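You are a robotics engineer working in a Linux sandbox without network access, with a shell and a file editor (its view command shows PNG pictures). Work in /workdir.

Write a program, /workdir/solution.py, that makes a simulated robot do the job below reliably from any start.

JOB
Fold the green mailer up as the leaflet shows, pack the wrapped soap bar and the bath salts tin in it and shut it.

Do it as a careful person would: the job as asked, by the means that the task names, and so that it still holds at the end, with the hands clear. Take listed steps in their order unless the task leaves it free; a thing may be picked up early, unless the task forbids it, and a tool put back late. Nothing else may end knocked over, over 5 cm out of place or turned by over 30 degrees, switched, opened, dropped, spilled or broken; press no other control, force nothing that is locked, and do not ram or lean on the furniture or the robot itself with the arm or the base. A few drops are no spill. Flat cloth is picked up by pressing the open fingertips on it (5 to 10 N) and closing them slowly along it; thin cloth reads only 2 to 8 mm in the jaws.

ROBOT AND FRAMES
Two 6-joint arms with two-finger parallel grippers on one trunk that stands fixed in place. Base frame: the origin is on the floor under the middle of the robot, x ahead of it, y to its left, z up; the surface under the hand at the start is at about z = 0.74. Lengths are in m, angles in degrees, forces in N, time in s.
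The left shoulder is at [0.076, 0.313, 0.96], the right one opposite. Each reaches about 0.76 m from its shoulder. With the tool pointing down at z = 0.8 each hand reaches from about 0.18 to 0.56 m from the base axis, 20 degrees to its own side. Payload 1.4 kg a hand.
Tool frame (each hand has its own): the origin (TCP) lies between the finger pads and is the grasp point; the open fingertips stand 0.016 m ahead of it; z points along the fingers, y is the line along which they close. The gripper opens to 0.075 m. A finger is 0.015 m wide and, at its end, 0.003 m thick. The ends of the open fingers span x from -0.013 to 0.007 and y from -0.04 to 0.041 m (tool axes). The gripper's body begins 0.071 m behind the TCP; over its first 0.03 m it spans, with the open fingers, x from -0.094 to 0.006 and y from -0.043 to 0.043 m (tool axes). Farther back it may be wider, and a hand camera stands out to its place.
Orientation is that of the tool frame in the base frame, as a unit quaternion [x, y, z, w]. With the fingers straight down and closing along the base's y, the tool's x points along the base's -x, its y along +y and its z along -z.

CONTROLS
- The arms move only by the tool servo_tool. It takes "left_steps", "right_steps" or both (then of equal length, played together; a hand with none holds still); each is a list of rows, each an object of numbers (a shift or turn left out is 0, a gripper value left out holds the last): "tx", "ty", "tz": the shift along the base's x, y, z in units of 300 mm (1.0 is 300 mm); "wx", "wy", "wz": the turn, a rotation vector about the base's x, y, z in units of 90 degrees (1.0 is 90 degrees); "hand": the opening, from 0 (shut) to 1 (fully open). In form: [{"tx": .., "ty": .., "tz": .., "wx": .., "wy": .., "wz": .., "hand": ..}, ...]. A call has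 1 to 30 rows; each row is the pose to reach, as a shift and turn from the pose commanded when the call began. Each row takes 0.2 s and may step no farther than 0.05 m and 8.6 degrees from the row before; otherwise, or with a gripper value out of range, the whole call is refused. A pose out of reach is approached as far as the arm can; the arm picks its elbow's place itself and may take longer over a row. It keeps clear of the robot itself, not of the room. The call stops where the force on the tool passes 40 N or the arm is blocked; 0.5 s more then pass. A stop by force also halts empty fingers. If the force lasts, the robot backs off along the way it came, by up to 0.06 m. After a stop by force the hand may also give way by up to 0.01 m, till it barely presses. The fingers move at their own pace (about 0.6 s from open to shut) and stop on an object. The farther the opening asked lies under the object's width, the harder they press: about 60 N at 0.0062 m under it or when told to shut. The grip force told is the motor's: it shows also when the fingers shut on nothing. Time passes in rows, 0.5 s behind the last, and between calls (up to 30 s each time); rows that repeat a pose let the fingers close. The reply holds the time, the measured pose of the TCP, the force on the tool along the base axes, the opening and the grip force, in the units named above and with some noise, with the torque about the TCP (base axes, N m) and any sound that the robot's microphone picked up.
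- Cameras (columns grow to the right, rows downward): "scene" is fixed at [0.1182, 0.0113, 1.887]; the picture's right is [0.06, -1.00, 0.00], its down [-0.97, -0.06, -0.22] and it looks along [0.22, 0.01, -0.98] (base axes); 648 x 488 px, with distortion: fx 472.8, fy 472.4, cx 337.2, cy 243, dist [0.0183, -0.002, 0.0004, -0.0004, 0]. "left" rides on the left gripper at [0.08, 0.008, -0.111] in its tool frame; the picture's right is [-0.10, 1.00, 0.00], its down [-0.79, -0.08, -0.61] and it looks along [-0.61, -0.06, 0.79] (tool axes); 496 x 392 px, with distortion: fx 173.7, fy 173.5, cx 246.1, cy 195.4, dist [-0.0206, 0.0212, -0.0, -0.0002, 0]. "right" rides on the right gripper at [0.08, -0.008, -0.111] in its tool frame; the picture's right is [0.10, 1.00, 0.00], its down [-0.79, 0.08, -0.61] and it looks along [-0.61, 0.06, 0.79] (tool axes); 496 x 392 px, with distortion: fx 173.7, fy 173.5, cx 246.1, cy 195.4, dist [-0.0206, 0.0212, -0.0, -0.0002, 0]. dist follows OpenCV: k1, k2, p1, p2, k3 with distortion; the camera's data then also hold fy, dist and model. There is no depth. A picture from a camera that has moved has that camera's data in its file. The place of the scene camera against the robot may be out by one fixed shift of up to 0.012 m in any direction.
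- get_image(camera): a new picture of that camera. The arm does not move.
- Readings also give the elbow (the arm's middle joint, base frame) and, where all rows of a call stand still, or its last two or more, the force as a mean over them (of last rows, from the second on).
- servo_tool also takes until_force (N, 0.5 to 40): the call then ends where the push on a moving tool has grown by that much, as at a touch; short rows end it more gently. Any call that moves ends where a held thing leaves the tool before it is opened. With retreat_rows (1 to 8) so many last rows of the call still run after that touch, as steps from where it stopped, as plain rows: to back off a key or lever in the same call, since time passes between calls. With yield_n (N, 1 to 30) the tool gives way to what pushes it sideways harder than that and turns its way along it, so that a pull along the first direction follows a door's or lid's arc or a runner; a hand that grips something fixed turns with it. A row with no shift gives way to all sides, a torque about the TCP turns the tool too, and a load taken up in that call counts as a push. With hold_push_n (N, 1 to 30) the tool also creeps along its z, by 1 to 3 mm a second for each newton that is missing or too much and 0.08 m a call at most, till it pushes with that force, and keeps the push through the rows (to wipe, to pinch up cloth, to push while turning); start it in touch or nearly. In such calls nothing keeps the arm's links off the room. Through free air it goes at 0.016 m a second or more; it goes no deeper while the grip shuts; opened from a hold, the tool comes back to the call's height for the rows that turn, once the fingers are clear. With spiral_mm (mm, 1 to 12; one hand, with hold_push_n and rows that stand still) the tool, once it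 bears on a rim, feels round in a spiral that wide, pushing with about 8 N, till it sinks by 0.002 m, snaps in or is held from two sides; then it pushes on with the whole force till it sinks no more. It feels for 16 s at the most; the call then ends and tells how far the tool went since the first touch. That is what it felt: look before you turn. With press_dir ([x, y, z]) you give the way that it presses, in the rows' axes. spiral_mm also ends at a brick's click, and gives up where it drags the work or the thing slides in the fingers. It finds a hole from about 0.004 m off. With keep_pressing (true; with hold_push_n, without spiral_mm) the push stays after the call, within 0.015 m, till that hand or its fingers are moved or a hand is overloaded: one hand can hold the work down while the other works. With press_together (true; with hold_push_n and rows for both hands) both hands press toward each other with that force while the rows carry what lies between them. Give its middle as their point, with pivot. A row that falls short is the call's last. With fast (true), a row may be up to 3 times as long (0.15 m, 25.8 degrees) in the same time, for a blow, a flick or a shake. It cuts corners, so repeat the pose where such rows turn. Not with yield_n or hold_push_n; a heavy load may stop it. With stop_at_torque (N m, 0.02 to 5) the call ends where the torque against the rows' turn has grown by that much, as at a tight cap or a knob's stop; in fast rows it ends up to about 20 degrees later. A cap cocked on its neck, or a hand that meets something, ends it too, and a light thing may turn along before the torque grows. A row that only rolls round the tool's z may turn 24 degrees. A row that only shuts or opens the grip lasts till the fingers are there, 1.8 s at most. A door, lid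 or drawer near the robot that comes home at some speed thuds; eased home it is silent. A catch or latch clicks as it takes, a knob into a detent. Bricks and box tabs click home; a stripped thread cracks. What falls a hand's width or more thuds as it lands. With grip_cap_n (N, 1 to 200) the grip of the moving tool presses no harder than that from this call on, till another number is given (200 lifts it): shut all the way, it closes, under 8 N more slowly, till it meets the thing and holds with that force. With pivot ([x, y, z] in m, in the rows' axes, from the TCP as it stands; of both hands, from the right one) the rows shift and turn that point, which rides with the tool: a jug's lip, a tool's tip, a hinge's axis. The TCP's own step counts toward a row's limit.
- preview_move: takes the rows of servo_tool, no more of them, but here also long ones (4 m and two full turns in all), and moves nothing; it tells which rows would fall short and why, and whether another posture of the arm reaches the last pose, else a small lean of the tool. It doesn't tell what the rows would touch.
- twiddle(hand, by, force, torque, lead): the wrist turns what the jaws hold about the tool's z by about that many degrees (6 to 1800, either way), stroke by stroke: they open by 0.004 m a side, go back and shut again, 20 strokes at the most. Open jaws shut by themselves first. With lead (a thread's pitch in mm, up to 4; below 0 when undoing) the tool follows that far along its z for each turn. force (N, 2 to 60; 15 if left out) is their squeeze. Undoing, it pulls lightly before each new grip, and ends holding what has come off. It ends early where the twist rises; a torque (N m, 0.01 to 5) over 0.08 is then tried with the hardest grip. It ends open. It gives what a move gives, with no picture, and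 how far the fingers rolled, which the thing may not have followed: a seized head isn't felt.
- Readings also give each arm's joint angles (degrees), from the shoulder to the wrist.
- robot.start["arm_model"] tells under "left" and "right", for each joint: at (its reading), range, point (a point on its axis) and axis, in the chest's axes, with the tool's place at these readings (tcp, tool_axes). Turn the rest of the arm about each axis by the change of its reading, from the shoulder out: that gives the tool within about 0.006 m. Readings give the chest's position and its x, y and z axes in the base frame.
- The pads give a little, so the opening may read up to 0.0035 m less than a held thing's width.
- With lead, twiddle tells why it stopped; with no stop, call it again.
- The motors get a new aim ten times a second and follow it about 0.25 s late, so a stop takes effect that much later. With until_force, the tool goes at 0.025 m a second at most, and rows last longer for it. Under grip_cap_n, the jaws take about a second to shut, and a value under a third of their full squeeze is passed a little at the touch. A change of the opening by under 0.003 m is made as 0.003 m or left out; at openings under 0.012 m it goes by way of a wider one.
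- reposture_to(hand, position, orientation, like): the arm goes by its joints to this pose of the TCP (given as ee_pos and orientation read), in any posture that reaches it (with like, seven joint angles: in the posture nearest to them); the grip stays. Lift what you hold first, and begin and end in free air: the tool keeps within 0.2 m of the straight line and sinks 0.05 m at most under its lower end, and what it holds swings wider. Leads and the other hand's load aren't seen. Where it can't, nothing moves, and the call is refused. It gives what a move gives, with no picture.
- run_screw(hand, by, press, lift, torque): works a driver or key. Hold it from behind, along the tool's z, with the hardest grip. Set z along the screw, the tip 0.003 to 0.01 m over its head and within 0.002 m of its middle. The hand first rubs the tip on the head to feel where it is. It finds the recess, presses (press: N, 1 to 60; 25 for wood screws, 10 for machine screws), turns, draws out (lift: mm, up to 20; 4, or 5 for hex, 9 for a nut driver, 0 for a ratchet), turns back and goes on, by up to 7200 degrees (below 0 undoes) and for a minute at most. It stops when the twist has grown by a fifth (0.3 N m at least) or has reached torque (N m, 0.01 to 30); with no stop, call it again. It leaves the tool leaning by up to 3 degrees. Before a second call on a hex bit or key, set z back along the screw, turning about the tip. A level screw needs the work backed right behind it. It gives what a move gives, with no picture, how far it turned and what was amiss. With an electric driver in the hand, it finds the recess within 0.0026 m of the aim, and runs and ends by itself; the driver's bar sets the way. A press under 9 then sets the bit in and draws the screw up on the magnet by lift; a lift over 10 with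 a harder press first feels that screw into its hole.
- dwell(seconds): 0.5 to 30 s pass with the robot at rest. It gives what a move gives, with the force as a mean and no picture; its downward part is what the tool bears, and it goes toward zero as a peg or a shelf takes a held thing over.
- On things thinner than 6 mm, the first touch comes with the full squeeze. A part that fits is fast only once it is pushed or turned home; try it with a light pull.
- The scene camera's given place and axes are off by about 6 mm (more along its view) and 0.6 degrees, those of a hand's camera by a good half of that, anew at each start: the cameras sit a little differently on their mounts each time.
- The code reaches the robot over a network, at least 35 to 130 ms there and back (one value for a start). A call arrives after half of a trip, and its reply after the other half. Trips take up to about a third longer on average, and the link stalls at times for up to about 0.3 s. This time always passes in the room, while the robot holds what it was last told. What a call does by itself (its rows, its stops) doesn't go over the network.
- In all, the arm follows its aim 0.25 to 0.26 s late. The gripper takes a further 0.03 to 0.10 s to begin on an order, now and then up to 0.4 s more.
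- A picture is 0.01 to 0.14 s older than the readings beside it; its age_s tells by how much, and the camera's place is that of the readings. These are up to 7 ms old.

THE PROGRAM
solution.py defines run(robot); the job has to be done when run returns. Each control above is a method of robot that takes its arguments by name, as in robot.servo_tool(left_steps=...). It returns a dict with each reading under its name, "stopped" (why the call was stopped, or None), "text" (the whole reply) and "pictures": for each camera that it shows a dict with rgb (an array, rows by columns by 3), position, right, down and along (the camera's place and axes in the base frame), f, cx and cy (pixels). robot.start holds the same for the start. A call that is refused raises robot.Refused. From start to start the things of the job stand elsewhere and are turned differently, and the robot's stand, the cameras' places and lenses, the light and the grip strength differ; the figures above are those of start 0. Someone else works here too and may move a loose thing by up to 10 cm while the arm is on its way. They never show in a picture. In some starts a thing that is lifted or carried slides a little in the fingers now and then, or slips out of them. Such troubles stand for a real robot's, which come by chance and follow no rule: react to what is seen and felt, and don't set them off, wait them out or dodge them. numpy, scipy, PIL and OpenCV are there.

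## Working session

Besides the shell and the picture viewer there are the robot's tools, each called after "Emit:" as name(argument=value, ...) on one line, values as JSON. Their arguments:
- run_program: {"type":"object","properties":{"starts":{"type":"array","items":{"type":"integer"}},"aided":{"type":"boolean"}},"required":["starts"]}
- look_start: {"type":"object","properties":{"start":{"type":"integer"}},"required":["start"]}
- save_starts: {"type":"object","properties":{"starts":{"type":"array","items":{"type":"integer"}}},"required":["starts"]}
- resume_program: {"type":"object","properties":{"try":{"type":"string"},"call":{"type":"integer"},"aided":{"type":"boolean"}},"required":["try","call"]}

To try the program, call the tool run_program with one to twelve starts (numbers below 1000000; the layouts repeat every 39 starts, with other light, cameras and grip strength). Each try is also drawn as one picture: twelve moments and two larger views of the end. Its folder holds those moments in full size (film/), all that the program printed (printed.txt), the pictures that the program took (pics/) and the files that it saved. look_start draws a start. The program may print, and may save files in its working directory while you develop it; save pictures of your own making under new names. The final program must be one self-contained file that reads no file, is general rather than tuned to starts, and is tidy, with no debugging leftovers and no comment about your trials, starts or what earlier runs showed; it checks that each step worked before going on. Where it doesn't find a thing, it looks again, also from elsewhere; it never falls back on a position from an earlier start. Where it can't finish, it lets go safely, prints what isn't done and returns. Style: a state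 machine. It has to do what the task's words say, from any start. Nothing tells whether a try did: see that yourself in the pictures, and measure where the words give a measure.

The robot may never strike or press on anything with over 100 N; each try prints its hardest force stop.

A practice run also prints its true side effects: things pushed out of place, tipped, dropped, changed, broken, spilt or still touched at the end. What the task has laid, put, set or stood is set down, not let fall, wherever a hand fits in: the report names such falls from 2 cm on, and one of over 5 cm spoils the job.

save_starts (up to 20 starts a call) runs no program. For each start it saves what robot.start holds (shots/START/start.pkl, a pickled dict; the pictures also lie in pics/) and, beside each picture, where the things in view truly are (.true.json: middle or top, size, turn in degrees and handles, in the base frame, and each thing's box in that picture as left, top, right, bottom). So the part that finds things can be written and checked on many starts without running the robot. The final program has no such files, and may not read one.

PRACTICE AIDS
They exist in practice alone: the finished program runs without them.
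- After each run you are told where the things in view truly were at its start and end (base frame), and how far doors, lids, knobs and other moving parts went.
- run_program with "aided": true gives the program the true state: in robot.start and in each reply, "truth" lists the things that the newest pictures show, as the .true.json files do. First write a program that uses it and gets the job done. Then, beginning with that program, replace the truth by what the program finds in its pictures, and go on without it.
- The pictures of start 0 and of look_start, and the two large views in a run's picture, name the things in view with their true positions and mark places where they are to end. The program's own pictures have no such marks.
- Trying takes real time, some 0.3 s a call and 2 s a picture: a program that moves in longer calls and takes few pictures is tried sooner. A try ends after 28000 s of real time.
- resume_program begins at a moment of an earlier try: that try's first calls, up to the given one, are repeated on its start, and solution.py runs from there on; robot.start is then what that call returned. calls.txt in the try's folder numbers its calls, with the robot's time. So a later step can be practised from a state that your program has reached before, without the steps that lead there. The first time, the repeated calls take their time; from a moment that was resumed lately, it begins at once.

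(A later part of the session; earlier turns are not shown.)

```bash
cd /workdir && wc -l src/*.py && cat src/d_rig.py && cat src/h_fold.py
```

```text
  119 src/a_geo.py
   62 src/b_cam.py
  114 src/c_arm.py
  137 src/d_rig.py
  137 src/e_model.py
  153 src/f_see.py
  130 src/f_table.py
  132 src/f_track.py
  132 src/g_job.py
  121 src/h_fold.py
  143 src/i_walls.py
  126 src/j_lid.py
  222 src/k_move.py
   90 src/l_plan.py
  139 src/m_machine.py
 1957 total
# ---------------------------------------------------------------- moving

class Key:
    """A pose of the fingertips on a path, with the opening (m) and the push (N) to have there."""

    def __init__(self, t, R, grip=None, push=(0, 0, 0), wait=0, speed=None):
        self.pose = Pose(t, R)
        self.grip, self.push, self.wait, self.speed = grip, np.array(push, float), wait, speed


class Rig:
    """Both arms, moved by the true place of their fingertips, and the cameras."""

    def __init__(self, robot):
        self.robot = robot
        self.reply = robot.start
        self.arms = {name: Arm(name, robot.start) for name in SIDES}
        self.keys = {name: self.here(name) for name in SIDES}
        self.scene_pose = View(robot.start['pictures']['scene'], 'scene').told
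        self.gains = {}
        self.clicks = 0

    def tip(self, name):
        return self.arms[name].tip_pose()

    def here(self, name):
        pose = self.tip(name)
        return Key(pose.t, pose.R)

    def width(self, name):
        return self.reply[name + '_width']

    def look(self, name):
        reply = self.robot.get_image(camera=name)
        self.clicks += reply['text'].lower().count('click')
        view = View(reply['pictures'][name], name, self.gains.get(name, 1.0))
        if name == 'scene':
            view.pose = self.scene_pose
        else:
            arm = self.arms[name]
            view.q, view.lag = arm.solve(view.told @ arm.told_mount.inverse(), arm.q)[0], arm.lag.copy()
            view.pose = arm.camera_pose(view.q, view.lag)
        return view

    def rows(self, paths, speed):
        """The paths cut into rows of 0.2 s: for each hand a list of (pose, grip, push)."""
        rows = {name: [] for name in paths}
        last = {name: self.keys[name] for name in paths}
        for i in range(max(len(path) for path in paths.values())):
            keys = {name: path[min(i, len(path) - 1)] for name, path in paths.items()}
            steps = {name: keys[name].pose.minus(last[name].pose) for name in paths}
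            pace = 0.2 * min(key.speed or speed for key in keys.values())
            count = max(max(np.linalg.norm(s[:3]) / pace, np.linalg.norm(s[3:]) / min(0.12, 8 * pace))
                        for s in steps.values())
            count, wait = max(1, int(np.ceil(count))), max(key.wait for key in keys.values())
            for name, key in keys.items():
                for k in [*range(1, count + 1), *[count] * wait]:
                    share = k / count
                    rows[name].append((last[name].pose.nudged(steps[name] * share), key.grip,
                                       last[name].push + (key.push - last[name].push) * share))
            last = keys
        return rows

    def orders(self, name, rows):
        """TCP orders for these rows, with the joints' friction and the push allowed for."""
        arm = self.arms[name]
        q, lag, orders = arm.q, arm.lag.copy(), []
        for pose, grip, push in rows:
            new, room = arm.angles_for(pose, q)
            if room < 1.5:
                raise Trouble(f'the {name} hand cannot reach {np.round(pose.t, 3)}')
            moving = np.abs(new - q) > 3e-4
            lag = np.where(moving, np.sign(new - q), lag)
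            q = np.where(moving, new, q)
            orders.append((arm.chain(arm.order_for(new, lag) + arm.give(new, push))[0], grip))
        arm.lag = lag
        return orders

    def move(self, speed=0.15, settle=1, squeeze=None, **paths):
        """Takes the hands through their keys together; squeeze (N) caps their grip from now on."""
        paths = {name: path if isinstance(path, list) else [path] for name, path in paths.items()}
        rows = self.rows(paths, speed)
        orders = {name: self.orders(name, r + r[-1:] * settle) for name, r in rows.items()}
        for name, path in paths.items():
            self.keys[name] = path[-1]
        self.send(orders, {'grip_cap_n': squeeze} if squeeze else {})

    def trim(self, name, ways=np.eye(3), tolerance=0.0015, most=0.012):
        """Orders the hand beyond its last key, along these directions, till the fingertips have got there."""
        key, extra = self.keys[name], np.zeros(3)
        for _ in range(3):
            miss = (ways @ (key.pose.t - self.tip(name).t)) @ ways
            if np.linalg.norm(miss) < tolerance:
                break
            extra += 0.8 * miss
            extra *= min(1, most / np.linalg.norm(extra))
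            self.move(**{name: Key(key.pose.t + extra, key.pose.R, push=key.push)})

    def wait(self, seconds):
        self.take(self.robot.dwell(seconds=seconds))

    def send(self, orders, options):
        split = {name: [] for name in orders}
        last = {name: self.arms[name].ordered for name in orders}
        for row in zip(*orders.values()):
            steps = [pose.minus(last[name]) for name, (pose, _) in zip(orders, row)]
            count = int(max(max(np.linalg.norm(s[:3]) / 0.048, np.linalg.norm(s[3:]) / 0.145) for s in steps)) + 1
            for name, step, (pose, grip) in zip(orders, steps, row):
                split[name] += [(last[name].nudged(step * k / count), grip) for k in range(1, count + 1)]
                last[name] = pose
        total = len(next(iter(split.values())))
        for first in range(0, total, 30):
            call = dict(options)
            for name, rows in split.items():
                arm, steps = self.arms[name], []
                for pose, grip in rows[first:first + 30]:
                    step = pose.minus(arm.ordered) / np.repeat([0.3, np.pi / 2], 3)
                    steps.append(dict(zip(('tx', 'ty', 'tz', 'wx', 'wy', 'wz'), map(float, step))))
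                    if grip is not None:
                        steps[-1]['hand'] = float(np.clip(grip / OPENING, 0, 1))
                call[name + '_steps'] = steps
                arm.ordered = pose
            self.take(self.robot.servo_tool(**call))
            short = 'out of reach' in self.reply['text']
            if self.reply['stopped'] or short:
                for name in split:
                    self.arms[name].ordered = self.arms[name].reading(self.reply)
                    self.keys[name] = self.here(name)
                raise Trouble(f"a move was stopped: {self.reply['stopped'] or 'out of reach'}")

    def take(self, reply):
        self.reply = reply
        self.clicks += reply['text'].lower().count('click')
        for arm in self.arms.values():
            arm.q = arm.solve(arm.reading(reply), np.radians(reply[arm.name + '_joint angles'])[JOINTS])[0]


    # ------------------------------------------------------------ hand poses about the mailer

    def axes(self, s, lean):
        """The axes of the hand on side s, for lean = (outward, toward the robot, twist).

        Upright and untwisted, the fingers close across the mailer's width and the camera is toward the robot;
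        twisted by 90 degrees, the camera is on the hand's own side.
        """
        return self.box.pose.R @ rx(lean[1]) @ ry(s * lean[0]) @ rz(s * lean[2]) @ aim(-UP, (0, -1, 0))

    def key(self, s, x, y, z, lean, grip=0.0, **more):
        """A key at a place given in mm in the mailer's axes, with x counted toward the hand's own side."""
        return Key(self.box.at(s * x, y, z), self.axes(s, lean), grip, **more)

    def go(self, s, keys, **more):
        self.rig.move(**{HAND[s]: keys}, **more)

    def ready(self, s, grip=0.0):
        """Beside the mailer, with a good view of it."""
        return self.key(s, 190, -30, 110, (18, 5, 10), grip)

    @staticmethod
    def backed(key, by):
        """The key drawn back along the fingers."""
        return Key(key.pose(vec(0, 0, -by)), key.pose.R, key.grip)

    @staticmethod
    def raised(key, by):
        return Key(key.pose.t + by * UP, key.pose.R, key.grip)

    def let_up(self, s):
        """The keys that take the pressing fingers off without dragging what they press on."""
        pose = self.rig.tip(HAND[s])
        return [Key(pose.t, pose.R, push=self.rig.keys[HAND[s]].push * UP / 3), Key(pose.t + 0.015 * UP, pose.R)]

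    def over_pin(self, s, purpose):
        x, y, lean, _ = PINS[purpose]
        return self.key(s, max(x, 10) + 5, min(y, 0) - 12, 100, lean)

    def unpin(self, then=None):
        """Takes the hand that holds the mailer down away."""
        if self.pinned:
            (s, purpose), self.pinned = self.pinned, None
            self.go(s, [*self.let_up(s), self.over_pin(s, purpose), then or self.ready(s)], settle=0 if then else 1)

    def pin(self, s, purpose):
        """Holds the base down with the shut fingers of this hand, out of the way of the other one's work."""
        if self.pinned == (s, purpose):
            return
        x, y, lean, force = PINS[purpose]
        over = self.over_pin(s, purpose)
        self.unpin(over if self.pinned and self.pinned[0] == s else None)
        self.pinned = (s, purpose)
        self.go(s, [over, self.key(s, x, y, 40, lean), self.key(s, x, y, 12, lean),
                    self.key(s, x, y, 3, lean, speed=0.04), self.key(s, x, y, 1, lean, push=-force * UP, wait=1)],
                squeeze=40)
        before = self.box.pose
        self.see()
        if gap(before, self.box.pose) > 0.012:
            raise Moved('the mailer had been moved')

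    # ------------------------------------------------------------ folding

    def tip_up(self, s, panel, edge, normal, stages, force, opening=0.0):
        """Bends an edge up off the table by friction: a finger pushes against it and rises.

        stages are the creases' angles and the hand's lean along the way, from the start on.  An open hand stands
        astride the edge and pushes with the pad of its outer finger; the lean keeps the other one off the board.
        """
        box, point = self.box, (s * edge[0], edge[1], 0, panel)
        out = box.way(*unit((s * normal[0], normal[1], 0)))
        below = box.at(*point)[2] - TABLE - 0.002

        def key(stage, gap, push=0.0, down=0.0, up=0.0, speed=0.03, wait=0):
            angles, lean = stages[stage]
            R = self.axes(s, lean)
            finger = R[:, 1] * np.sign(R[:, 1] @ out) * (opening / 2 if opening else -0.002)
            return Key(box.folded(**angles).at(*point) + out * gap / 1000 - finger + (up - below) * UP, R, opening,
                       -push * out - down * UP, wait, speed)

        gap = 8 + 300 * below
        self.go(s, [key(0, gap + 1, up=0.07, speed=None), key(0, gap + 1, up=0.012, speed=0.1), key(0, gap), key(0, gap, 0, 4)])
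        self.go(s, [key(0, 0, force, 4), key(0, 0, force, 0.5, wait=1)])
        self.go(s, [*[key(stage, 0, force, speed=0.07) for stage in range(1, len(stages))], key(-1, 0, force, wait=1)])
        self.peek(s, 'tipped')
        self.go(s, [key(-1, 4, speed=0.1), key(-1, 26, up=0.008, speed=0.1), key(-1, 36, up=0.06, speed=None), self.ready(s)])

    def on_face(self, s, panel, plan, angle, rest, gap=0.0, speed=0.06):
        """The key at which the shut fingers hold a panel at this angle by its outer face.

        plan gives, for some angles, the hand's lean and the point of the panel that the fingertips bear on.
        """
        bent = self.box.folded(**{panel: angle})
        *lean, x, y = between(plan, angle)
        _, crease, axis, outline = PANELS[panel]
        lever = abs(np.cross((*axis, 0), mm(s * x, y, 0) - mm(*crease, 0))[2])
        sprung = np.clip(angle - rest, 0, YIELD + (1 - SET) * (angle - YIELD)) if angle > 0 else 0
        force = CREASE * CREASE_LENGTH[panel] * np.radians(sprung) / lever
        R = self.axes(s, lean)
        gap += bent.pierced(panel, Pose(bent.at(s * x, y, 0, panel), R)(FINGERS))
        return Key(bent.at(s * x, y, -gap, panel), R, 0.0, force * bent.way(0, 0, 1, panel), speed=speed)

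    def press_over(self, s, panel, plan, start, end, hold, **others):
        """With the fingers behind a panel: folds it from start to end, holds it, and lets it spring back gently."""
        rest, sprung_to = self.box.angles[panel], SET * (end - YIELD) - 10
        self.go(s, [self.on_face(s, panel, plan, a, rest) for a in steps(start, end, 8)])
        self.rig.trim(HAND[s], self.box.folded(**{panel: end}).way(0, 0, 1, panel)[None])
        self.peek(s, f'pressed {panel} {end}')
        self.rig.wait(hold)
        back = [self.on_face(s, panel, plan, a, sprung_to + 22, speed=0.09) for a in steps(end, sprung_to, 10)]
        self.go(s, [*back, self.backed(back[-1], 0.07), self.ready(s)])
        self.see(**{panel: (88, 30)}, **others)

    def fold(self, s, panel, plan, end, hold, **others):
        """Reaches behind a panel that stands off the table and folds it to this angle."""
        rest = self.box.angles[panel]
        behind = self.on_face(s, panel, plan, rest - 6, rest, gap=8)
        start = self.raised(behind, 0.07) if behind.pose.R[2, 2] < -0.7 else self.backed(behind, 0.045)
        self.go(s, [start, behind], settle=0)
        self.press_over(s, panel, plan, rest - 6, end, hold, **others)
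```

```bash
cd /workdir && cat exp/e79.py && cat src/i_walls.py
```

```text
def probe(self,tag,seq,opening=66,down=4,x=55,s=LEFT,counter=0):
    """seq: (angle, out, tilt, twist, F)"""
    box = self.box; out = box.way(0,-1)
    def acr(R): return R[:,1]*np.sign(R[:,1]@out)*(opening/2000 if opening else -0.0025)
    def key(st, gap=0, push=1, down=0.0, speed=0.04, wait=0,up=0):
        a,o,t,tw,F=st; R=self.axes(s,(o,t,90+tw))
        return Key(box.folded(front=a).at(s*x,-117.6,0,'front')+(0.003+up)*UP + out * gap / 1000-acr(R), R, opening/1000, -push*F * out - down * UP, wait, speed)
    def loc():
        p=self.rig.tip(HAND[s]); f=box.pose.inverse()(p.t+acr(p.R))*1000
        return np.round([f[0]-s*x,-f[1]-117.6,f[2]+1,np.degrees(np.arcsin(-p.R[:,2]@out))],1)
    k=seq[0]; pk=self.rig.keys['right']
    def pin(F): return Key(pk.pose.t,pk.pose.R,push=pk.push+counter*F*out)
    try:
        self.go(s,[key(k,9,0,up=0.03,speed=None),key(k,9,0,up=0.01,speed=0.1),key(k,8,0),key(k,8,0,down)]); self.rig.move(left=[key(k,0,0.3,down),key(k,0,0.7,down),key(k,0,1,down),key(k,0,1,0.8,wait=1)],right=[pin(f*k[4]) for f in (0,.4,1,1)]); L=[loc()]; popped=None
        for st in seq[1:]:
            self.go(s,key(st)); l=loc()
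            if l[1]<L[-1][1]-6: popped=st; break
            L.append(l); F=self.rig.reply['left_ft_force']
        self.rig.look('left'); T=self.rig.robot.fresh; m=T['green mailer']
        note('>',tag,'start',L[0],'last',L[-1],F if len(L)>1 else '','POP at' if popped else 'HELD',popped and np.round(popped,1),'th',T.get('front',{}).get('now'),m['centre'][:2],m['yaw'])
        self.rig.move(left=[key(st,25,0,speed=0.1),key(st,30,0,up=0.03,speed=0.1)],right=pin(0))
        self.box=Mailer(self.shift@true_pose(self),self.box.angles)
    except Trouble as t: note('>',tag,t)
def main(job):
    PINS['front']=(0,44,(50,-4,50),22)
    job.pin(RIGHT,'front')
    job.go(LEFT,job.key(LEFT,45,-130,70,(20,-18,90)))
    for tw in (8,-8):
        b=[(0,14,7,-tw,5),(6,14,7,-tw,5),(5,0,7,-tw,5),(4,-15,7,-tw,5),(4,-15,7,tw,5)]
        probe(job,f'roll in {tw}',b+[(a,-15,7,tw,4) for a in (8,11,14,16)])
        b=[(0,-12,7,-tw,5),(6,-12,7,-tw,5),(5,3,7,-tw,5),(4,20,7,-tw,5),(4,20,7,tw,5)]
        probe(job,f'roll out {tw}',b+[(a,20,7,tw,4) for a in (8,11,14,16)])
    probe(job,'F9',[(a,5,7,0,9) for a in (0,4,8,11,14,17)],counter=0.8)
    probe(job,'F12',[(a,5,t,0,12) for a,t in ((0,7),(4,7),(8,6),(11,5),(14,4),(17,2),(20,0),(24,-3),(28,-6),(33,-9),(39,-12),(45,-15))],counter=0.8)
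    job.go(LEFT,job.ready(LEFT)); tell(job,'end',('left',))

    # ------------------------------------------------------------ the front and back walls

    def lift_front(self):
        self.pin(RIGHT, 'front')
        self.tip_up(LEFT, 'front', (55, -117.6), (0, -1),
                    [({}, (7, 7, 90)), *[(dict(front=a), (out, tilt, 90)) for a, out, tilt in
                                         ((15, 7, 3), (30, 11, -7), (45, 15, -16))]], 6, 0.066)
        self.see(front=(16, 18))

    def lift_lid(self):
        self.pin(RIGHT, 'lid')
        self.tip_up(LEFT, 'wingL', (104, 215.6), (0.345, 0.938),
                    [(dict(back=a / 4, lid=a) if a else {}, (8, 25, 70)) for a in (0, 20, 35, 50)], 5)
        self.see(lid=(18, 20), back=(2, 8), wingL=(0, 12))

    def on_wing(self, back, lid, wing, grip, force=0.0, low=0.0, out=0.0, **more):
        """The key at which the left hand has the lid's left wing between its fingers."""
        box, slant = self.box.folded(back=back, lid=lid, wingL=wing), -14
        R = aim(box.way(cos(slant), sin(slant), 0, 'wingL'), box.way(0, -1, 0, 'wingL'))
        return Key(box.at(-94 - out * cos(slant), 180 - out * sin(slant), -low, 'wingL'), R, grip,
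                   force * box.way(0, 0, 1, 'back'), **more)

    def fold_back_wall(self):
        """Takes the raised lid by its wing and folds the back wall over with it, the lid staying upright."""
        self.pin(RIGHT, 'lid')
        lid, key = self.box.angles['lid'], self.on_wing
        beside = key(0, lid, 42, 0.046, low=16, out=50, speed=0.08)
        self.go(LEFT, [Key(beside.pose.t + self.box.way(-0.01, -0.03, 0.045), beside.pose.R, 0.046), beside,
                       key(0, lid, 42, 0.046, low=16, out=3, speed=0.05)])
        self.go(LEFT, [key(3, lid + 5, 37, 0.02, low=5, speed=0.04), key(5, lid + 10, 30, 0.006, speed=0.04)])
        self.go(LEFT, key(5, lid + 10, 30, 0.0, wait=5), squeeze=40)
        self.peek(LEFT, 'gripped')
        self.go(LEFT, [key(a, lid + 12, 26, 0.0, 0.8) for a in steps(10, 55, 10)] +
                [key(a, np.interp(a, (55, 160), (lid + 12, -68)), np.interp(a, (55, 160), (24, 10)), 0.0,
                     np.interp(a, (140, 160), (2, 3.5)))
                 for a in steps(63, 160, 10)], speed=0.08)
        self.rig.trim('left', self.box.folded(back=160).way(0, 0, 1, 'back')[None])
        self.peek(LEFT, 'back over')
        self.rig.wait(12)
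        self.go(LEFT, [key(a, np.interp(a, (88, 160), (-24, -68)), 10, 0.0,
                           np.interp(a, (88, 160), (0, 2))) for a in steps(150, 88, 10)], speed=0.08)
        self.go(LEFT, [key(88, -24, 10, 0.04, wait=3), key(88, -24, 15, 0.04, out=65),
                       self.key(LEFT, 220, 60, 150, (50, 0, 20)), self.ready(LEFT)])
        self.see(back=(86, 25), lid=(-30, 25), wingL=(8, 20), earBL=(-10, 30), earBR=(-10, 30))

    def fold_front_wall(self):
        """Pushes the raised front wall up by its edge, then over by its face."""
        self.pin(RIGHT, 'wall')
        box, rest = self.box, self.box.angles['front']

        def key(angle, gap, push=0.0, down=0.0, lift=0.0, speed=0.04):
            edge = box.folded(front=angle).at(-40, -117.6, 0, 'front')
            return Key(edge + box.way(0, -gap / 1000) + (lift - 0.008) * UP,
                       self.axes(LEFT, between(FRONT_PLAN, angle)[:3]), 0.0,
                       push * box.way(0, 1, 0.5 * (angle > rest)) - down * UP, speed=speed)

        self.go(LEFT, [key(rest, 10, lift=0.07, speed=None), key(rest, 10, lift=0.02, speed=0.08), key(rest, 10),
                       key(rest, 10, 0, 1), key(rest, 2, 3, 1), key(rest, 2, 3)])
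        self.go(LEFT, [key(a, 2, np.interp(a, (40, 60), (3, 2.5))) for a in steps(rest, 60, 5)])
        self.peek(LEFT, '60')
        self.press_over(LEFT, 'front', FRONT_PLAN, 70, 150, 10, earFL=(-10, 30), earFR=(-10, 30))

    def touch_up(self, s, panel):
        """Pushes a wall that leans outward upright."""
        self.pin(-s, 'side')
        rest, plan = self.box.angles[panel], FRONT_PLAN if panel == 'front' else BACK_PLAN
        behind = self.on_face(s, panel, plan, rest - 4, rest, gap=7)
        start = self.backed(behind, 0.05)
        self.go(s, [start, behind, *[self.on_face(s, panel, plan, a, rest - 12) for a in (rest, 97)]])
        self.rig.trim(HAND[s], self.box.way(0, 1)[None], most=0.006)
        self.peek(s, 'touch up')
        self.go(s, [behind, start, self.ready(s)])
        self.see(**{panel: (88, 12)})

    # ------------------------------------------------------------ the side walls

    def fold_ear(self, s, wall):
        self.pin(-s, 'side')
        plan = FRONT_EAR_PLAN if wall == 'front' else BACK_EAR_PLAN
        self.fold(s, ear_name(s, wall), plan, 156, 5, **{wall: (self.box.angles[wall] - 3, 15)})

    def lift_flap(self, s):
        self.pin(-s, 'side')
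        top, inner = 'top' + LETTER[s], 'inner' + LETTER[s]
        self.tip_up(s, inner, (217, -30), (1, 0),
                    [({}, (7, 6, 0)), *[({top: a / 2, inner: a / 2}, (tilt, front, 0)) for a, tilt, front in
                                        ((15, 3, 6), (32, -8, 8), (50, -18, 10))]], 6, 0.066)
        self.see(**{top: (8, 10), inner: (8, 16)})

    def on_flap(self, s, outer, top, inner, reach, side, force, opening=0.0, off=3.5, **more):
        """The key at which one finger bears on the inner wall, reach mm from its crease, with these creases' angles."""
        letter = LETTER[s]
        box = self.box.folded(**{'outer' + letter: outer, 'top' + letter: top, 'inner' + letter: inner})
        R = self.axes(s, (side, 12, 0))
        out = R[:, 1] * np.sign(R[:, 1] @ box.way(s, 0))
        way = unit(box.way(0, 0, 1, 'top' + letter) + box.way(0, 0, 1, 'inner' + letter))
        return Key(box.at(s * (157.6 + reach), -8, -off, 'inner' + letter) + out * opening / 2000, R, opening / 1000,
                   force * way, **more)

    def roll_side(self, s):
        """Slides under the raised flap, stands the outer wall up and rolls the inner wall in over the ears."""
        def flap(*a, **more):
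            return self.on_flap(s, *a, **more)

        self.pin(-s, 'side')
        clicks = self.rig.clicks
        self.go(s, [self.key(s, 245, -20, 60, (30, 10, 0)), self.key(s, 236, -8, 14, (54, 10, 0)),
                    *[self.key(s, x, -8, z, (54, 10, 0), speed=0.05) for x, z in ((230, 4), (200, 3), (170, 4))]])
        self.go(s, [flap(15, 10, 42, 11, 52, 1.5), flap(35, 10, 40, 11, 45, 1.5), flap(55, 10, 35, 11, 38, 1.5),
                    flap(75, 10, 32, 10, 32, 1.5), flap(91, 12, 28, 10, 28, 1.5)], speed=0.06)
        self.peek(s, 'outer up')
        self.go(s, [flap(91, 35, 28, 10, 24, 3.5, 38, wait=2), flap(91, 65, 28, 10, 18, 4, 38, off=2.5),
                    flap(91, 92, 28, 10, 10, 4, 38, off=1.5), flap(90, 90, 45, 22, 5, 3, 38, off=1)], speed=0.04)
        self.peek(s, '135')
        self.go(s, [flap(90, 90, 60, 32, 2, 2.5, 30, off=1), flap(90, 90, 75, 40, 0, 2, 22, off=1)], speed=0.04)
        self.peek(s, 'rolled')
        self.go(s, [self.key(s, 88.4, y, z, (0, front, 0), 0.018)
                    for y, z, front in ((-8, 22, 15), (10, 30, 35), (30, 30, 52))], speed=0.06)
        self.peek(s, 'leaned')
        lean = (0, 52, 0)
        for force in (12, 16):
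            self.go(s, self.key(s, 88.4, 30, 28, lean, wait=7), squeeze=3)
            self.peek(s, 'pinched')
            self.go(s, self.key(s, 88.4, 30, 21, lean, push=-force * UP, wait=3), speed=0.02)
            self.peek(s, 'pressed')
            self.go(s, self.key(s, 88.4, 30, 28, lean, 0.016, wait=2), speed=0.04)
            if self.rig.clicks >= clicks + 2:
                break
        self.go(s, [self.key(s, 88.4, 30, 30, lean, 0.03, wait=1), self.key(s, 88.4, 0, 90, (0, 40, 0), 0.03),
                    self.ready(s)], squeeze=40)
        wall, ears = [name + LETTER[s] for name in ('outer', 'top', 'inner')], [ear_name(s, 'front'), ear_name(s, 'back')]
        if self.rig.clicks > clicks:
            self.lock(*wall, *ears, *(() if self.loose & {ear_name(-s, 'front')} else ('front', 'back')))
            self.see()
        else:
            self.see(**dict.fromkeys(wall, (88, 45)))

    def lock(self, *creases):
        """Notes that these creases are held square from now on."""
        self.box = self.box.folded(**dict.fromkeys(creases, 90.0))
        self.loose -= set(creases)
```

```bash
cd /workdir && cat src/a_geo.py src/c_arm.py src/g_job.py
```

```text
import itertools

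import numpy as np
import cv2
from scipy.ndimage import median_filter, minimum_filter1d
from scipy.optimize import least_squares
from scipy.spatial.transform import Rotation

TABLE = 0.740                 # height of the table top
CARD = 0.002                  # thickness of the board
SIDES = ('left', 'right')
UP = np.array([0.0, 0.0, 1.0])
DOWN = np.diag([-1.0, 1.0, -1.0])      # fingers straight down, camera toward the robot


class Trouble(Exception):
    """A step did not work."""


class Moved(Trouble):
    """A loose thing is not where it should be."""


# ---------------------------------------------------------------- geometry

def vec(*a):
    return np.array(a, float)


def mm(*a):
    return np.array(a, float) / 1000


def unit(v):
    return np.asarray(v, float) / (np.linalg.norm(v) + 1e-12)


def skew(a):
    return np.array([[0, -a[2], a[1]], [a[2], 0, -a[0]], [-a[1], a[0], 0]], float)


def spin(w):
    """Rotation matrix of a rotation vector."""
    return cv2.Rodrigues(np.asarray(w, float))[0]


def rotvec(R):
    return Rotation.from_matrix(R).as_rotvec()


def turn(axis, degrees):
    return spin(unit(axis) * np.radians(degrees))


def rx(degrees):
    return turn((1, 0, 0), degrees)


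def ry(degrees):
    return turn((0, 1, 0), degrees)


def rz(degrees):
    return turn((0, 0, 1), degrees)


def wrap(degrees):
    return (degrees + 180) % 360 - 180


def heading(v):
    return np.degrees(np.arctan2(v[1], v[0]))


def aim(z, x):
    """The tool's axes with the fingers along z and the camera side toward x."""
    z = unit(z)
    x = unit(np.asarray(x, float) - z * np.dot(x, z))
    return np.column_stack([x, np.cross(z, x), z])


class Pose:
    """A rigid transform; pose @ pose chains them, pose(points) maps points."""

    def __init__(self, t=(0, 0, 0), R=None):
        self.t = np.array(t, float)
        self.R = np.eye(3) if R is None else R

    def __matmul__(self, other):
        return Pose(self.R @ other.t + self.t, self.R @ other.R)

    def __call__(self, points):
        return points @ self.R.T + self.t

    def inverse(self):
        return Pose(-self.R.T @ self.t, self.R.T)

    def nudged(self, x):
        """Shifted by x[:3] and turned about its origin by x[3:], in the outer axes."""
        return Pose(self.t + x[:3], spin(x[3:]) @ self.R)

    def minus(self, other):
        return np.r_[self.t - other.t, rotvec(self.R @ other.R.T)]


def gap(a, b):
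    """How far apart two poses are; a degree counts as 3 mm."""
    step = a.minus(b)
    return np.hypot(np.linalg.norm(step[:3]), 0.17 * np.linalg.norm(step[3:]))


def sin(degrees):
    return np.sin(np.radians(degrees))


def cos(degrees):
    return np.cos(np.radians(degrees))


# ---------------------------------------------------------------- the arms

JOINTS = [0, 1, 3, 4, 5, 6]                       # the joints that exist, of the seven that are read
STIFFNESS = vec(80, 80, 80, 10, 10, 10)           # N m per radian
PLAY = np.radians([0.15, 0.04, 0.0, 0.05, 0.15, 0.13])
TIP = Pose(mm(0, 0, 16))                          # the end of the fingers, from the TCP
OPENING = 0.075
BODY_FRONT, BODY_TOP = 0.172, 0.852               # the robot's own platform, which the hands keep clear of
HAND_BALLS = np.array([mm(0, 0, 0, 6), mm(80, 0, -127, 24), mm(-10, 40, -90, 8), mm(-10, -40, -90, 8),
                       mm(-90, 40, -90, 8), mm(-90, -40, -90, 8), mm(-44, 0, -150, 38), mm(-44, 0, -250, 38)])
FINGERS = np.array([mm(x, side * np.interp(z, (0, 20, 40, 55), (2.5, 8, 15, 24)), -z)       # their skin, when shut
                    for z in range(0, 56, 2) for side in (-1, 1)
                    for x in np.linspace(np.interp(z, (0, 20, 40, 55), (-7, -26, -47, -72)), 6, 12)])


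class Arm:
    """One arm's kinematics, and the difference between where it is read to be and where it is."""

    def __init__(self, name, start):
        model, chest = start['arm_model'][name], np.array(start['chest position'])
        self.name = name
        self.side = 1 if name == 'left' else -1
        self.at = np.radians(model['at'])[JOINTS]
        self.range = np.radians(model['range'])[JOINTS]
        self.points = np.array(model['point'])[JOINTS] + chest
        self.axes = np.array([unit(a) for a in np.array(model['axis'])[JOINTS]])
        self.cross = [skew(a) for a in self.axes]
        self.cross2 = [K @ K for K in self.cross]
        self.tcp = Pose(np.array(model['tcp']) + chest,
                        Rotation.from_matrix(np.transpose(model['tool_axes'])).as_matrix())
        self.ordered = self.reading(start)
        self.q = self.solve(self.ordered, self.at)[0]
        self.told_mount = self.ordered.inverse() @ View(start['pictures'][name], name).told
        self.lag = np.zeros(6)
        self.errors = np.zeros(16)                # joint zeros, camera mount, sag
        self.tip_in_camera = self.told_mount.inverse() @ TIP
        self.rest = self.solve(Pose((0.33, self.side * 0.18, 0.86), DOWN), self.q)[0]

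    def reading(self, reply):
        return Pose(reply[self.name + '_ee_pos'], Rotation.from_quat(reply[self.name + '_orientation']).as_matrix())

    def chain(self, q):
        """The TCP's pose, and each joint's point and axis."""
        R, t, points, axes = np.eye(3), np.zeros(3), np.zeros((6, 3)), np.zeros((6, 3))
        sines, cosines = np.sin(q - self.at), np.cos(q - self.at)
        for i in range(6):
            points[i], axes[i] = R @ self.points[i] + t, R @ self.axes[i]
            R = R @ (np.eye(3) + sines[i] * self.cross[i] + (1 - cosines[i]) * self.cross2[i])
            t = points[i] - R @ self.points[i]
        return Pose(t, R) @ self.tcp, points, axes

    def solve(self, goal, q):
        """Joint angles near q that put the TCP at the goal, and by how far they miss it."""
        q = q.copy()
        for _ in range(50):
            pose, points, axes = self.chain(q)
            miss = np.r_[goal.t - pose.t, 0.2 * cv2.Rodrigues(goal.R @ pose.R.T)[0].ravel()]
            if np.linalg.norm(miss) < 2e-5:
                break
            J = np.vstack([np.cross(axes, pose.t - points).T, 0.2 * axes.T])
            step = np.linalg.solve(J.T @ J + 1e-6 * np.eye(6), J.T @ miss)
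            q += step * min(1, 0.3 / np.abs(step).max())
            q = np.clip(q, self.range[:, 0] - 0.5, self.range[:, 1] + 0.5)
            q[2] = max(q[2], 0.0)
        return q, np.linalg.norm(miss)

    def weight(self, q):
        """The share of a full load that gravity puts on each joint."""
        pose, points, axes = self.chain(q)
        centres = np.array([(points[1] + points[2]) / 2, (points[2] + points[3]) / 2, points[4], pose(mm(-45, 0, -100))])
        masses = vec(1.5, 1.0, 0.7, 0.6)
        torque = [axes[j] @ np.cross(masses[k:] @ (centres[k:] - points[j]), -9.8 * UP)
                  for j, k in enumerate((0, 0, 1, 2, 3, 3))]
        return np.array(torque) / vec(1, 6, 4, 1, 1, 1)

    def slack(self, q, errors):
        """True joint angles less those that are read."""
        return errors[:6] + self.weight(q) * np.r_[0, np.radians([0.15, 0.8, 0.4, 0.8]) + errors[12:], 0]

    def mount(self, errors):
        return self.told_mount.nudged(errors[6:12])

    def camera_pose(self, q, lag, errors=None):
        errors = self.errors if errors is None else errors
        return self.chain(q + self.slack(q, errors) - PLAY * lag)[0] @ self.mount(errors)

    def tip_pose(self, q=None):
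        """Where the fingertips truly are."""
        return self.camera_pose(self.q if q is None else q, self.lag) @ self.tip_in_camera

    def angles_for(self, tip, q):
        """The readings at which the fingertips truly stand at this pose, and the room left to the joints' ends."""
        goal = tip @ (self.mount(self.errors) @ self.tip_in_camera).inverse()
        true, miss = self.solve(goal, q + self.errors[:6])
        q = true - self.slack(true, self.errors)
        room = np.degrees(np.minimum(q - self.range[:, 0], self.range[:, 1] - q).min())
        room = min(room, (np.degrees(q[2]) - 10) / 2.5)                  # a straight elbow pushes badly
        balls = tip(HAND_BALLS[:, :3]) - HAND_BALLS[:, 3:]
        clear = np.maximum(balls[:, 0] - BODY_FRONT, balls[:, 2] - BODY_TOP).min()
        return q, (min(room, clear * 1000) if miss < 1e-3 else -90.0)

    def order_for(self, q, lag):
        """The order that leaves the joints at q, when each comes there in the sense of lag."""
        load = self.weight(q)
        friction = vec(0.30, 0.27, 0.0, 0.48, 0.58, 0.58) + vec(0, 0.58, 0.63, 0.25, 0.9, 0) * np.abs(load)
        droop = vec(0, 0.06, 0.04, 0.3, 1.1, 0) * load
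        return q + np.radians(friction * lag - droop)

    def give(self, q, force):
        """The joint orders beyond the arm's place that make the fingertips push with this force."""
        pose, points, axes = self.chain(q)
        return np.cross(axes, pose(TIP.t) - points) @ force / STIFFNESS


# ---------------------------------------------------------------- the job

LEFT, RIGHT = -1, 1
HAND = {LEFT: 'left', RIGHT: 'right'}
LETTER = {LEFT: 'L', RIGHT: 'R'}
PINS = {'front': (14, 44, (54, -4, 50), 19), 'lid': (-12, -34, (28, 28, 90), 17), 'wall': (28, 24, (30, 8, 90), 20),
        'side': (48, -18, (8, 12, 0), 16), 'wing': (40, -18, (15, 0, 90), 14)}
FRONT_PLAN = {10: (22, 6, 90, 40, -108), 45: (30, 16, 90, 40, -108), 90: (36, 25, 95, 42, -108),
              125: (42, 30, 105, 62, -106)}
FRONT_EAR_PLAN = {0: (20, 25, 90, 129, -72), 35: (25, 22, 90, 128, -80), 80: (50, 8, 80, 125, -92),
                  150: (38, -12, 80, 122, -76)}
BACK_EAR_PLAN = {0: (60, 10, 0, 128, 90), 80: (45, 30, 0, 128, 99), 150: (25, 53, 0, 128, 79)}
BACK_PLAN = {0: (74, 3, 0, 78, 86)}
ASTRIDE = (35, 26, 90)
DRAG_SPOTS = [(-190, -25), (190, -25), (-190, 30), (190, 30), (-115, -85), (115, -85), (-115, 85), (115, 85),
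              (-110, 185), (110, 185), (0, 255), (0, 170), (0, 0), (0, -85)]
ASIDE_DEPTHS = {LEFT: (0.5, 0.45, 0.4), RIGHT: (0.37, 0.33, 0.29)}
ASIDE_HEADINGS = {LEFT: (5,), RIGHT: (20, 50, 80, -20)}
PACKED_AT = {'soap': (-20, 3, 90), 'tin': (38, 0, 180)}
LOOKOUTS = [(0.27, 0.36, 0.95, -25), (0.36, 0.36, 0.93, 25), (0.40, 0.25, 0.99, -20), (0.30, 0.22, 0.97, -80)]
HOME = Mailer.lying(0.38, 0.0, -86).pose
PLACES = sorted((Mailer.lying(0.38 + 0.012 * i, 0.025 * j, -86 + 4 * k).pose
                 for i in range(-5, 9) for j in range(-3, 8) for k in range(-6, 6)),
                key=lambda pose: gap(pose, HOME) + 0.5 * abs(pose.t[0] - HOME.t[0]))
SIDE_VIEWS = [(30, 5, 85), (10, 5, 70), (-10, 10, 50)]
FREE_DOUBT, PRESSED_DOUBT, SCENE_DOUBT = (0.0015, 0.4), (0.006, 2.0), (0.0015, 0.08)    # of a camera's pose: m, degrees
CREASE = 0.8                  # a crease's stiffness, in N m per radian and metre
YIELD, SET = 15.0, 0.6        # a crease keeps about this share of what it is bent beyond this angle
CREASE_LENGTH = {name: np.ptp(OUTLINE[name] @ vec(*PANELS[name][2], 0)) for name in NAMES[1:]}


def steps(first, last, size):
    return np.linspace(first, last, max(1, int(np.ceil(abs(last - first) / size))) + 1)


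def between(table, at):
    """The row of a table of rows by number, interpolated."""
    return [np.interp(at, list(table), column) for column in np.transpose(list(table.values()))]


def ear_name(s, wall):
    return f'ear{wall[0].upper()}{LETTER[s]}'


def hand_axes(yaw, out=0.0, roll=0.0):
    """Fingers down with the camera on the side opposite the heading yaw; out tilts them toward that heading."""
    return rz(yaw) @ ry(-out) @ rx(roll) @ DOWN


class Job:
    def __init__(self, robot):
        self.rig = Rig(robot)
        self.box = self.table = None
        self.things = {'soap': Thing('soap', LEFT, 0.046), 'tin': Thing('tin', RIGHT, 0.051)}
        self.pinned = None
        self.loose = set()                        # the creases that have been bent and can still give

    def park_key(self, name, grip=None):
        side = self.rig.arms[name].side
        return Key((0.27, side * 0.36, 0.95), hand_axes(-side * 25), grip)

    def park(self, *names, grip=None):
        self.rig.move(speed=0.2, settle=1, **{name: self.park_key(name, grip) for name in names or SIDES})

    def survey(self):
        rig = self.rig
        self.park(grip=OPENING)
        views = [rig.look(name) for name in ('scene', *SIDES)]
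        blank, score = search_blank(views)
        note('search', blank.pose.t, blank.yaw, score)
        shots = []
        for name in SIDES:
            side = rig.arms[name].side
            for x, y, z, yaw, out, roll in ((0.33, 0.10, 0.92, -20, 0, 0), (0.30, 0.02, 0.86, 10, 20, -15),
                                            (0.40, 0.02, 0.87, -50, 15, 15), (0.36, -0.03, 0.86, -90, 25, 0),
                                            (0.28, 0.04, 0.85, -100, -5, -15), (0.38, 0.12, 0.85, -110, 10, 25),
                                            (0.35, 0.14, 0.85, -45, -10, -10)):
                rig.move(speed=0.2, settle=2, **{name: Key((x, side * y, z), hand_axes(side * yaw, out, side * roll))})
                shots.append(rig.look(name))
            self.park(name)
        self.box = calibrate(rig, blank, shots)
        scene = rig.look('scene')
        rig.gains = balance([*shots, scene], self.box)
        if locate_camera(scene, self.box, (16, 10, 5, 3, 3)) is not None:
            rig.scene_pose = scene.pose
        note('blank', self.box.pose.t, self.box.yaw, 'scene', scene.pose.minus(scene.told))
        views = [*shots, scene, *[rig.look(name) for name in SIDES]]
        for thing in self.things.values():
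            if not thing.find(views):
                self.search(thing)
        self.table = Table(views, self.box, self.things.values())
        self.surveyed(views)

    def aside(self, thing):
        return np.linalg.norm(thing.pose.t - self.spot_for(thing)) < 0.04

    def see(self, pose=None, **angles):
        """Brings the mailer's model up to date from pictures.

        pose is where it has been slid to, and angles gives the expected angle and the range of each crease that has
        been worked on.  For those, the free hands also look from the side.
        """
        rig = self.rig
        self.loose |= set(angles)
        free = [s for s in HAND if not self.pinned or self.pinned[0] != s]
        sights = [Sight(rig.look(HAND[s]), FREE_DOUBT if s in free else PRESSED_DOUBT) for s in HAND]
        above = Sight(rig.look('scene'), SCENE_DOUBT)
        lookouts = {}
        for s in free if angles else ():
            keys = (self.key(s, 180, y, 105, (32, front, twist)) for y, front, twist in SIDE_VIEWS)
            lookouts[HAND[s]] = next((key for key in keys if self.slack([(HAND[s], key)]) > 4), self.ready(s))
        if lookouts:
            rig.move(speed=0.2, settle=2, **lookouts)
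            sights += [Sight(rig.look(name), FREE_DOUBT) for name in lookouts]
            rig.move(speed=0.2, settle=0, **{HAND[s]: self.ready(s) for s in free})
        self.box, share = track([*sights, above], self.box, pose or self.box.pose, angles, self.loose)
        return share

    def withdraw(self):
        """Lets go, and takes both hands away along their fingers and upward."""
        self.pinned = None
        for s, name in HAND.items():
            here = self.rig.here(name)
            here.grip = min(OPENING, self.rig.width(name) + 0.016)
            back = self.backed(here, 0.05)
            high = self.raised(back, max(0.0, 0.9 - back.pose.t[2]))
            for keys in ([here, here, here], [back], [high], [self.park_key(name)]):
                try:
                    self.go(s, keys, speed=0.1)
                except Trouble:
                    continue
```

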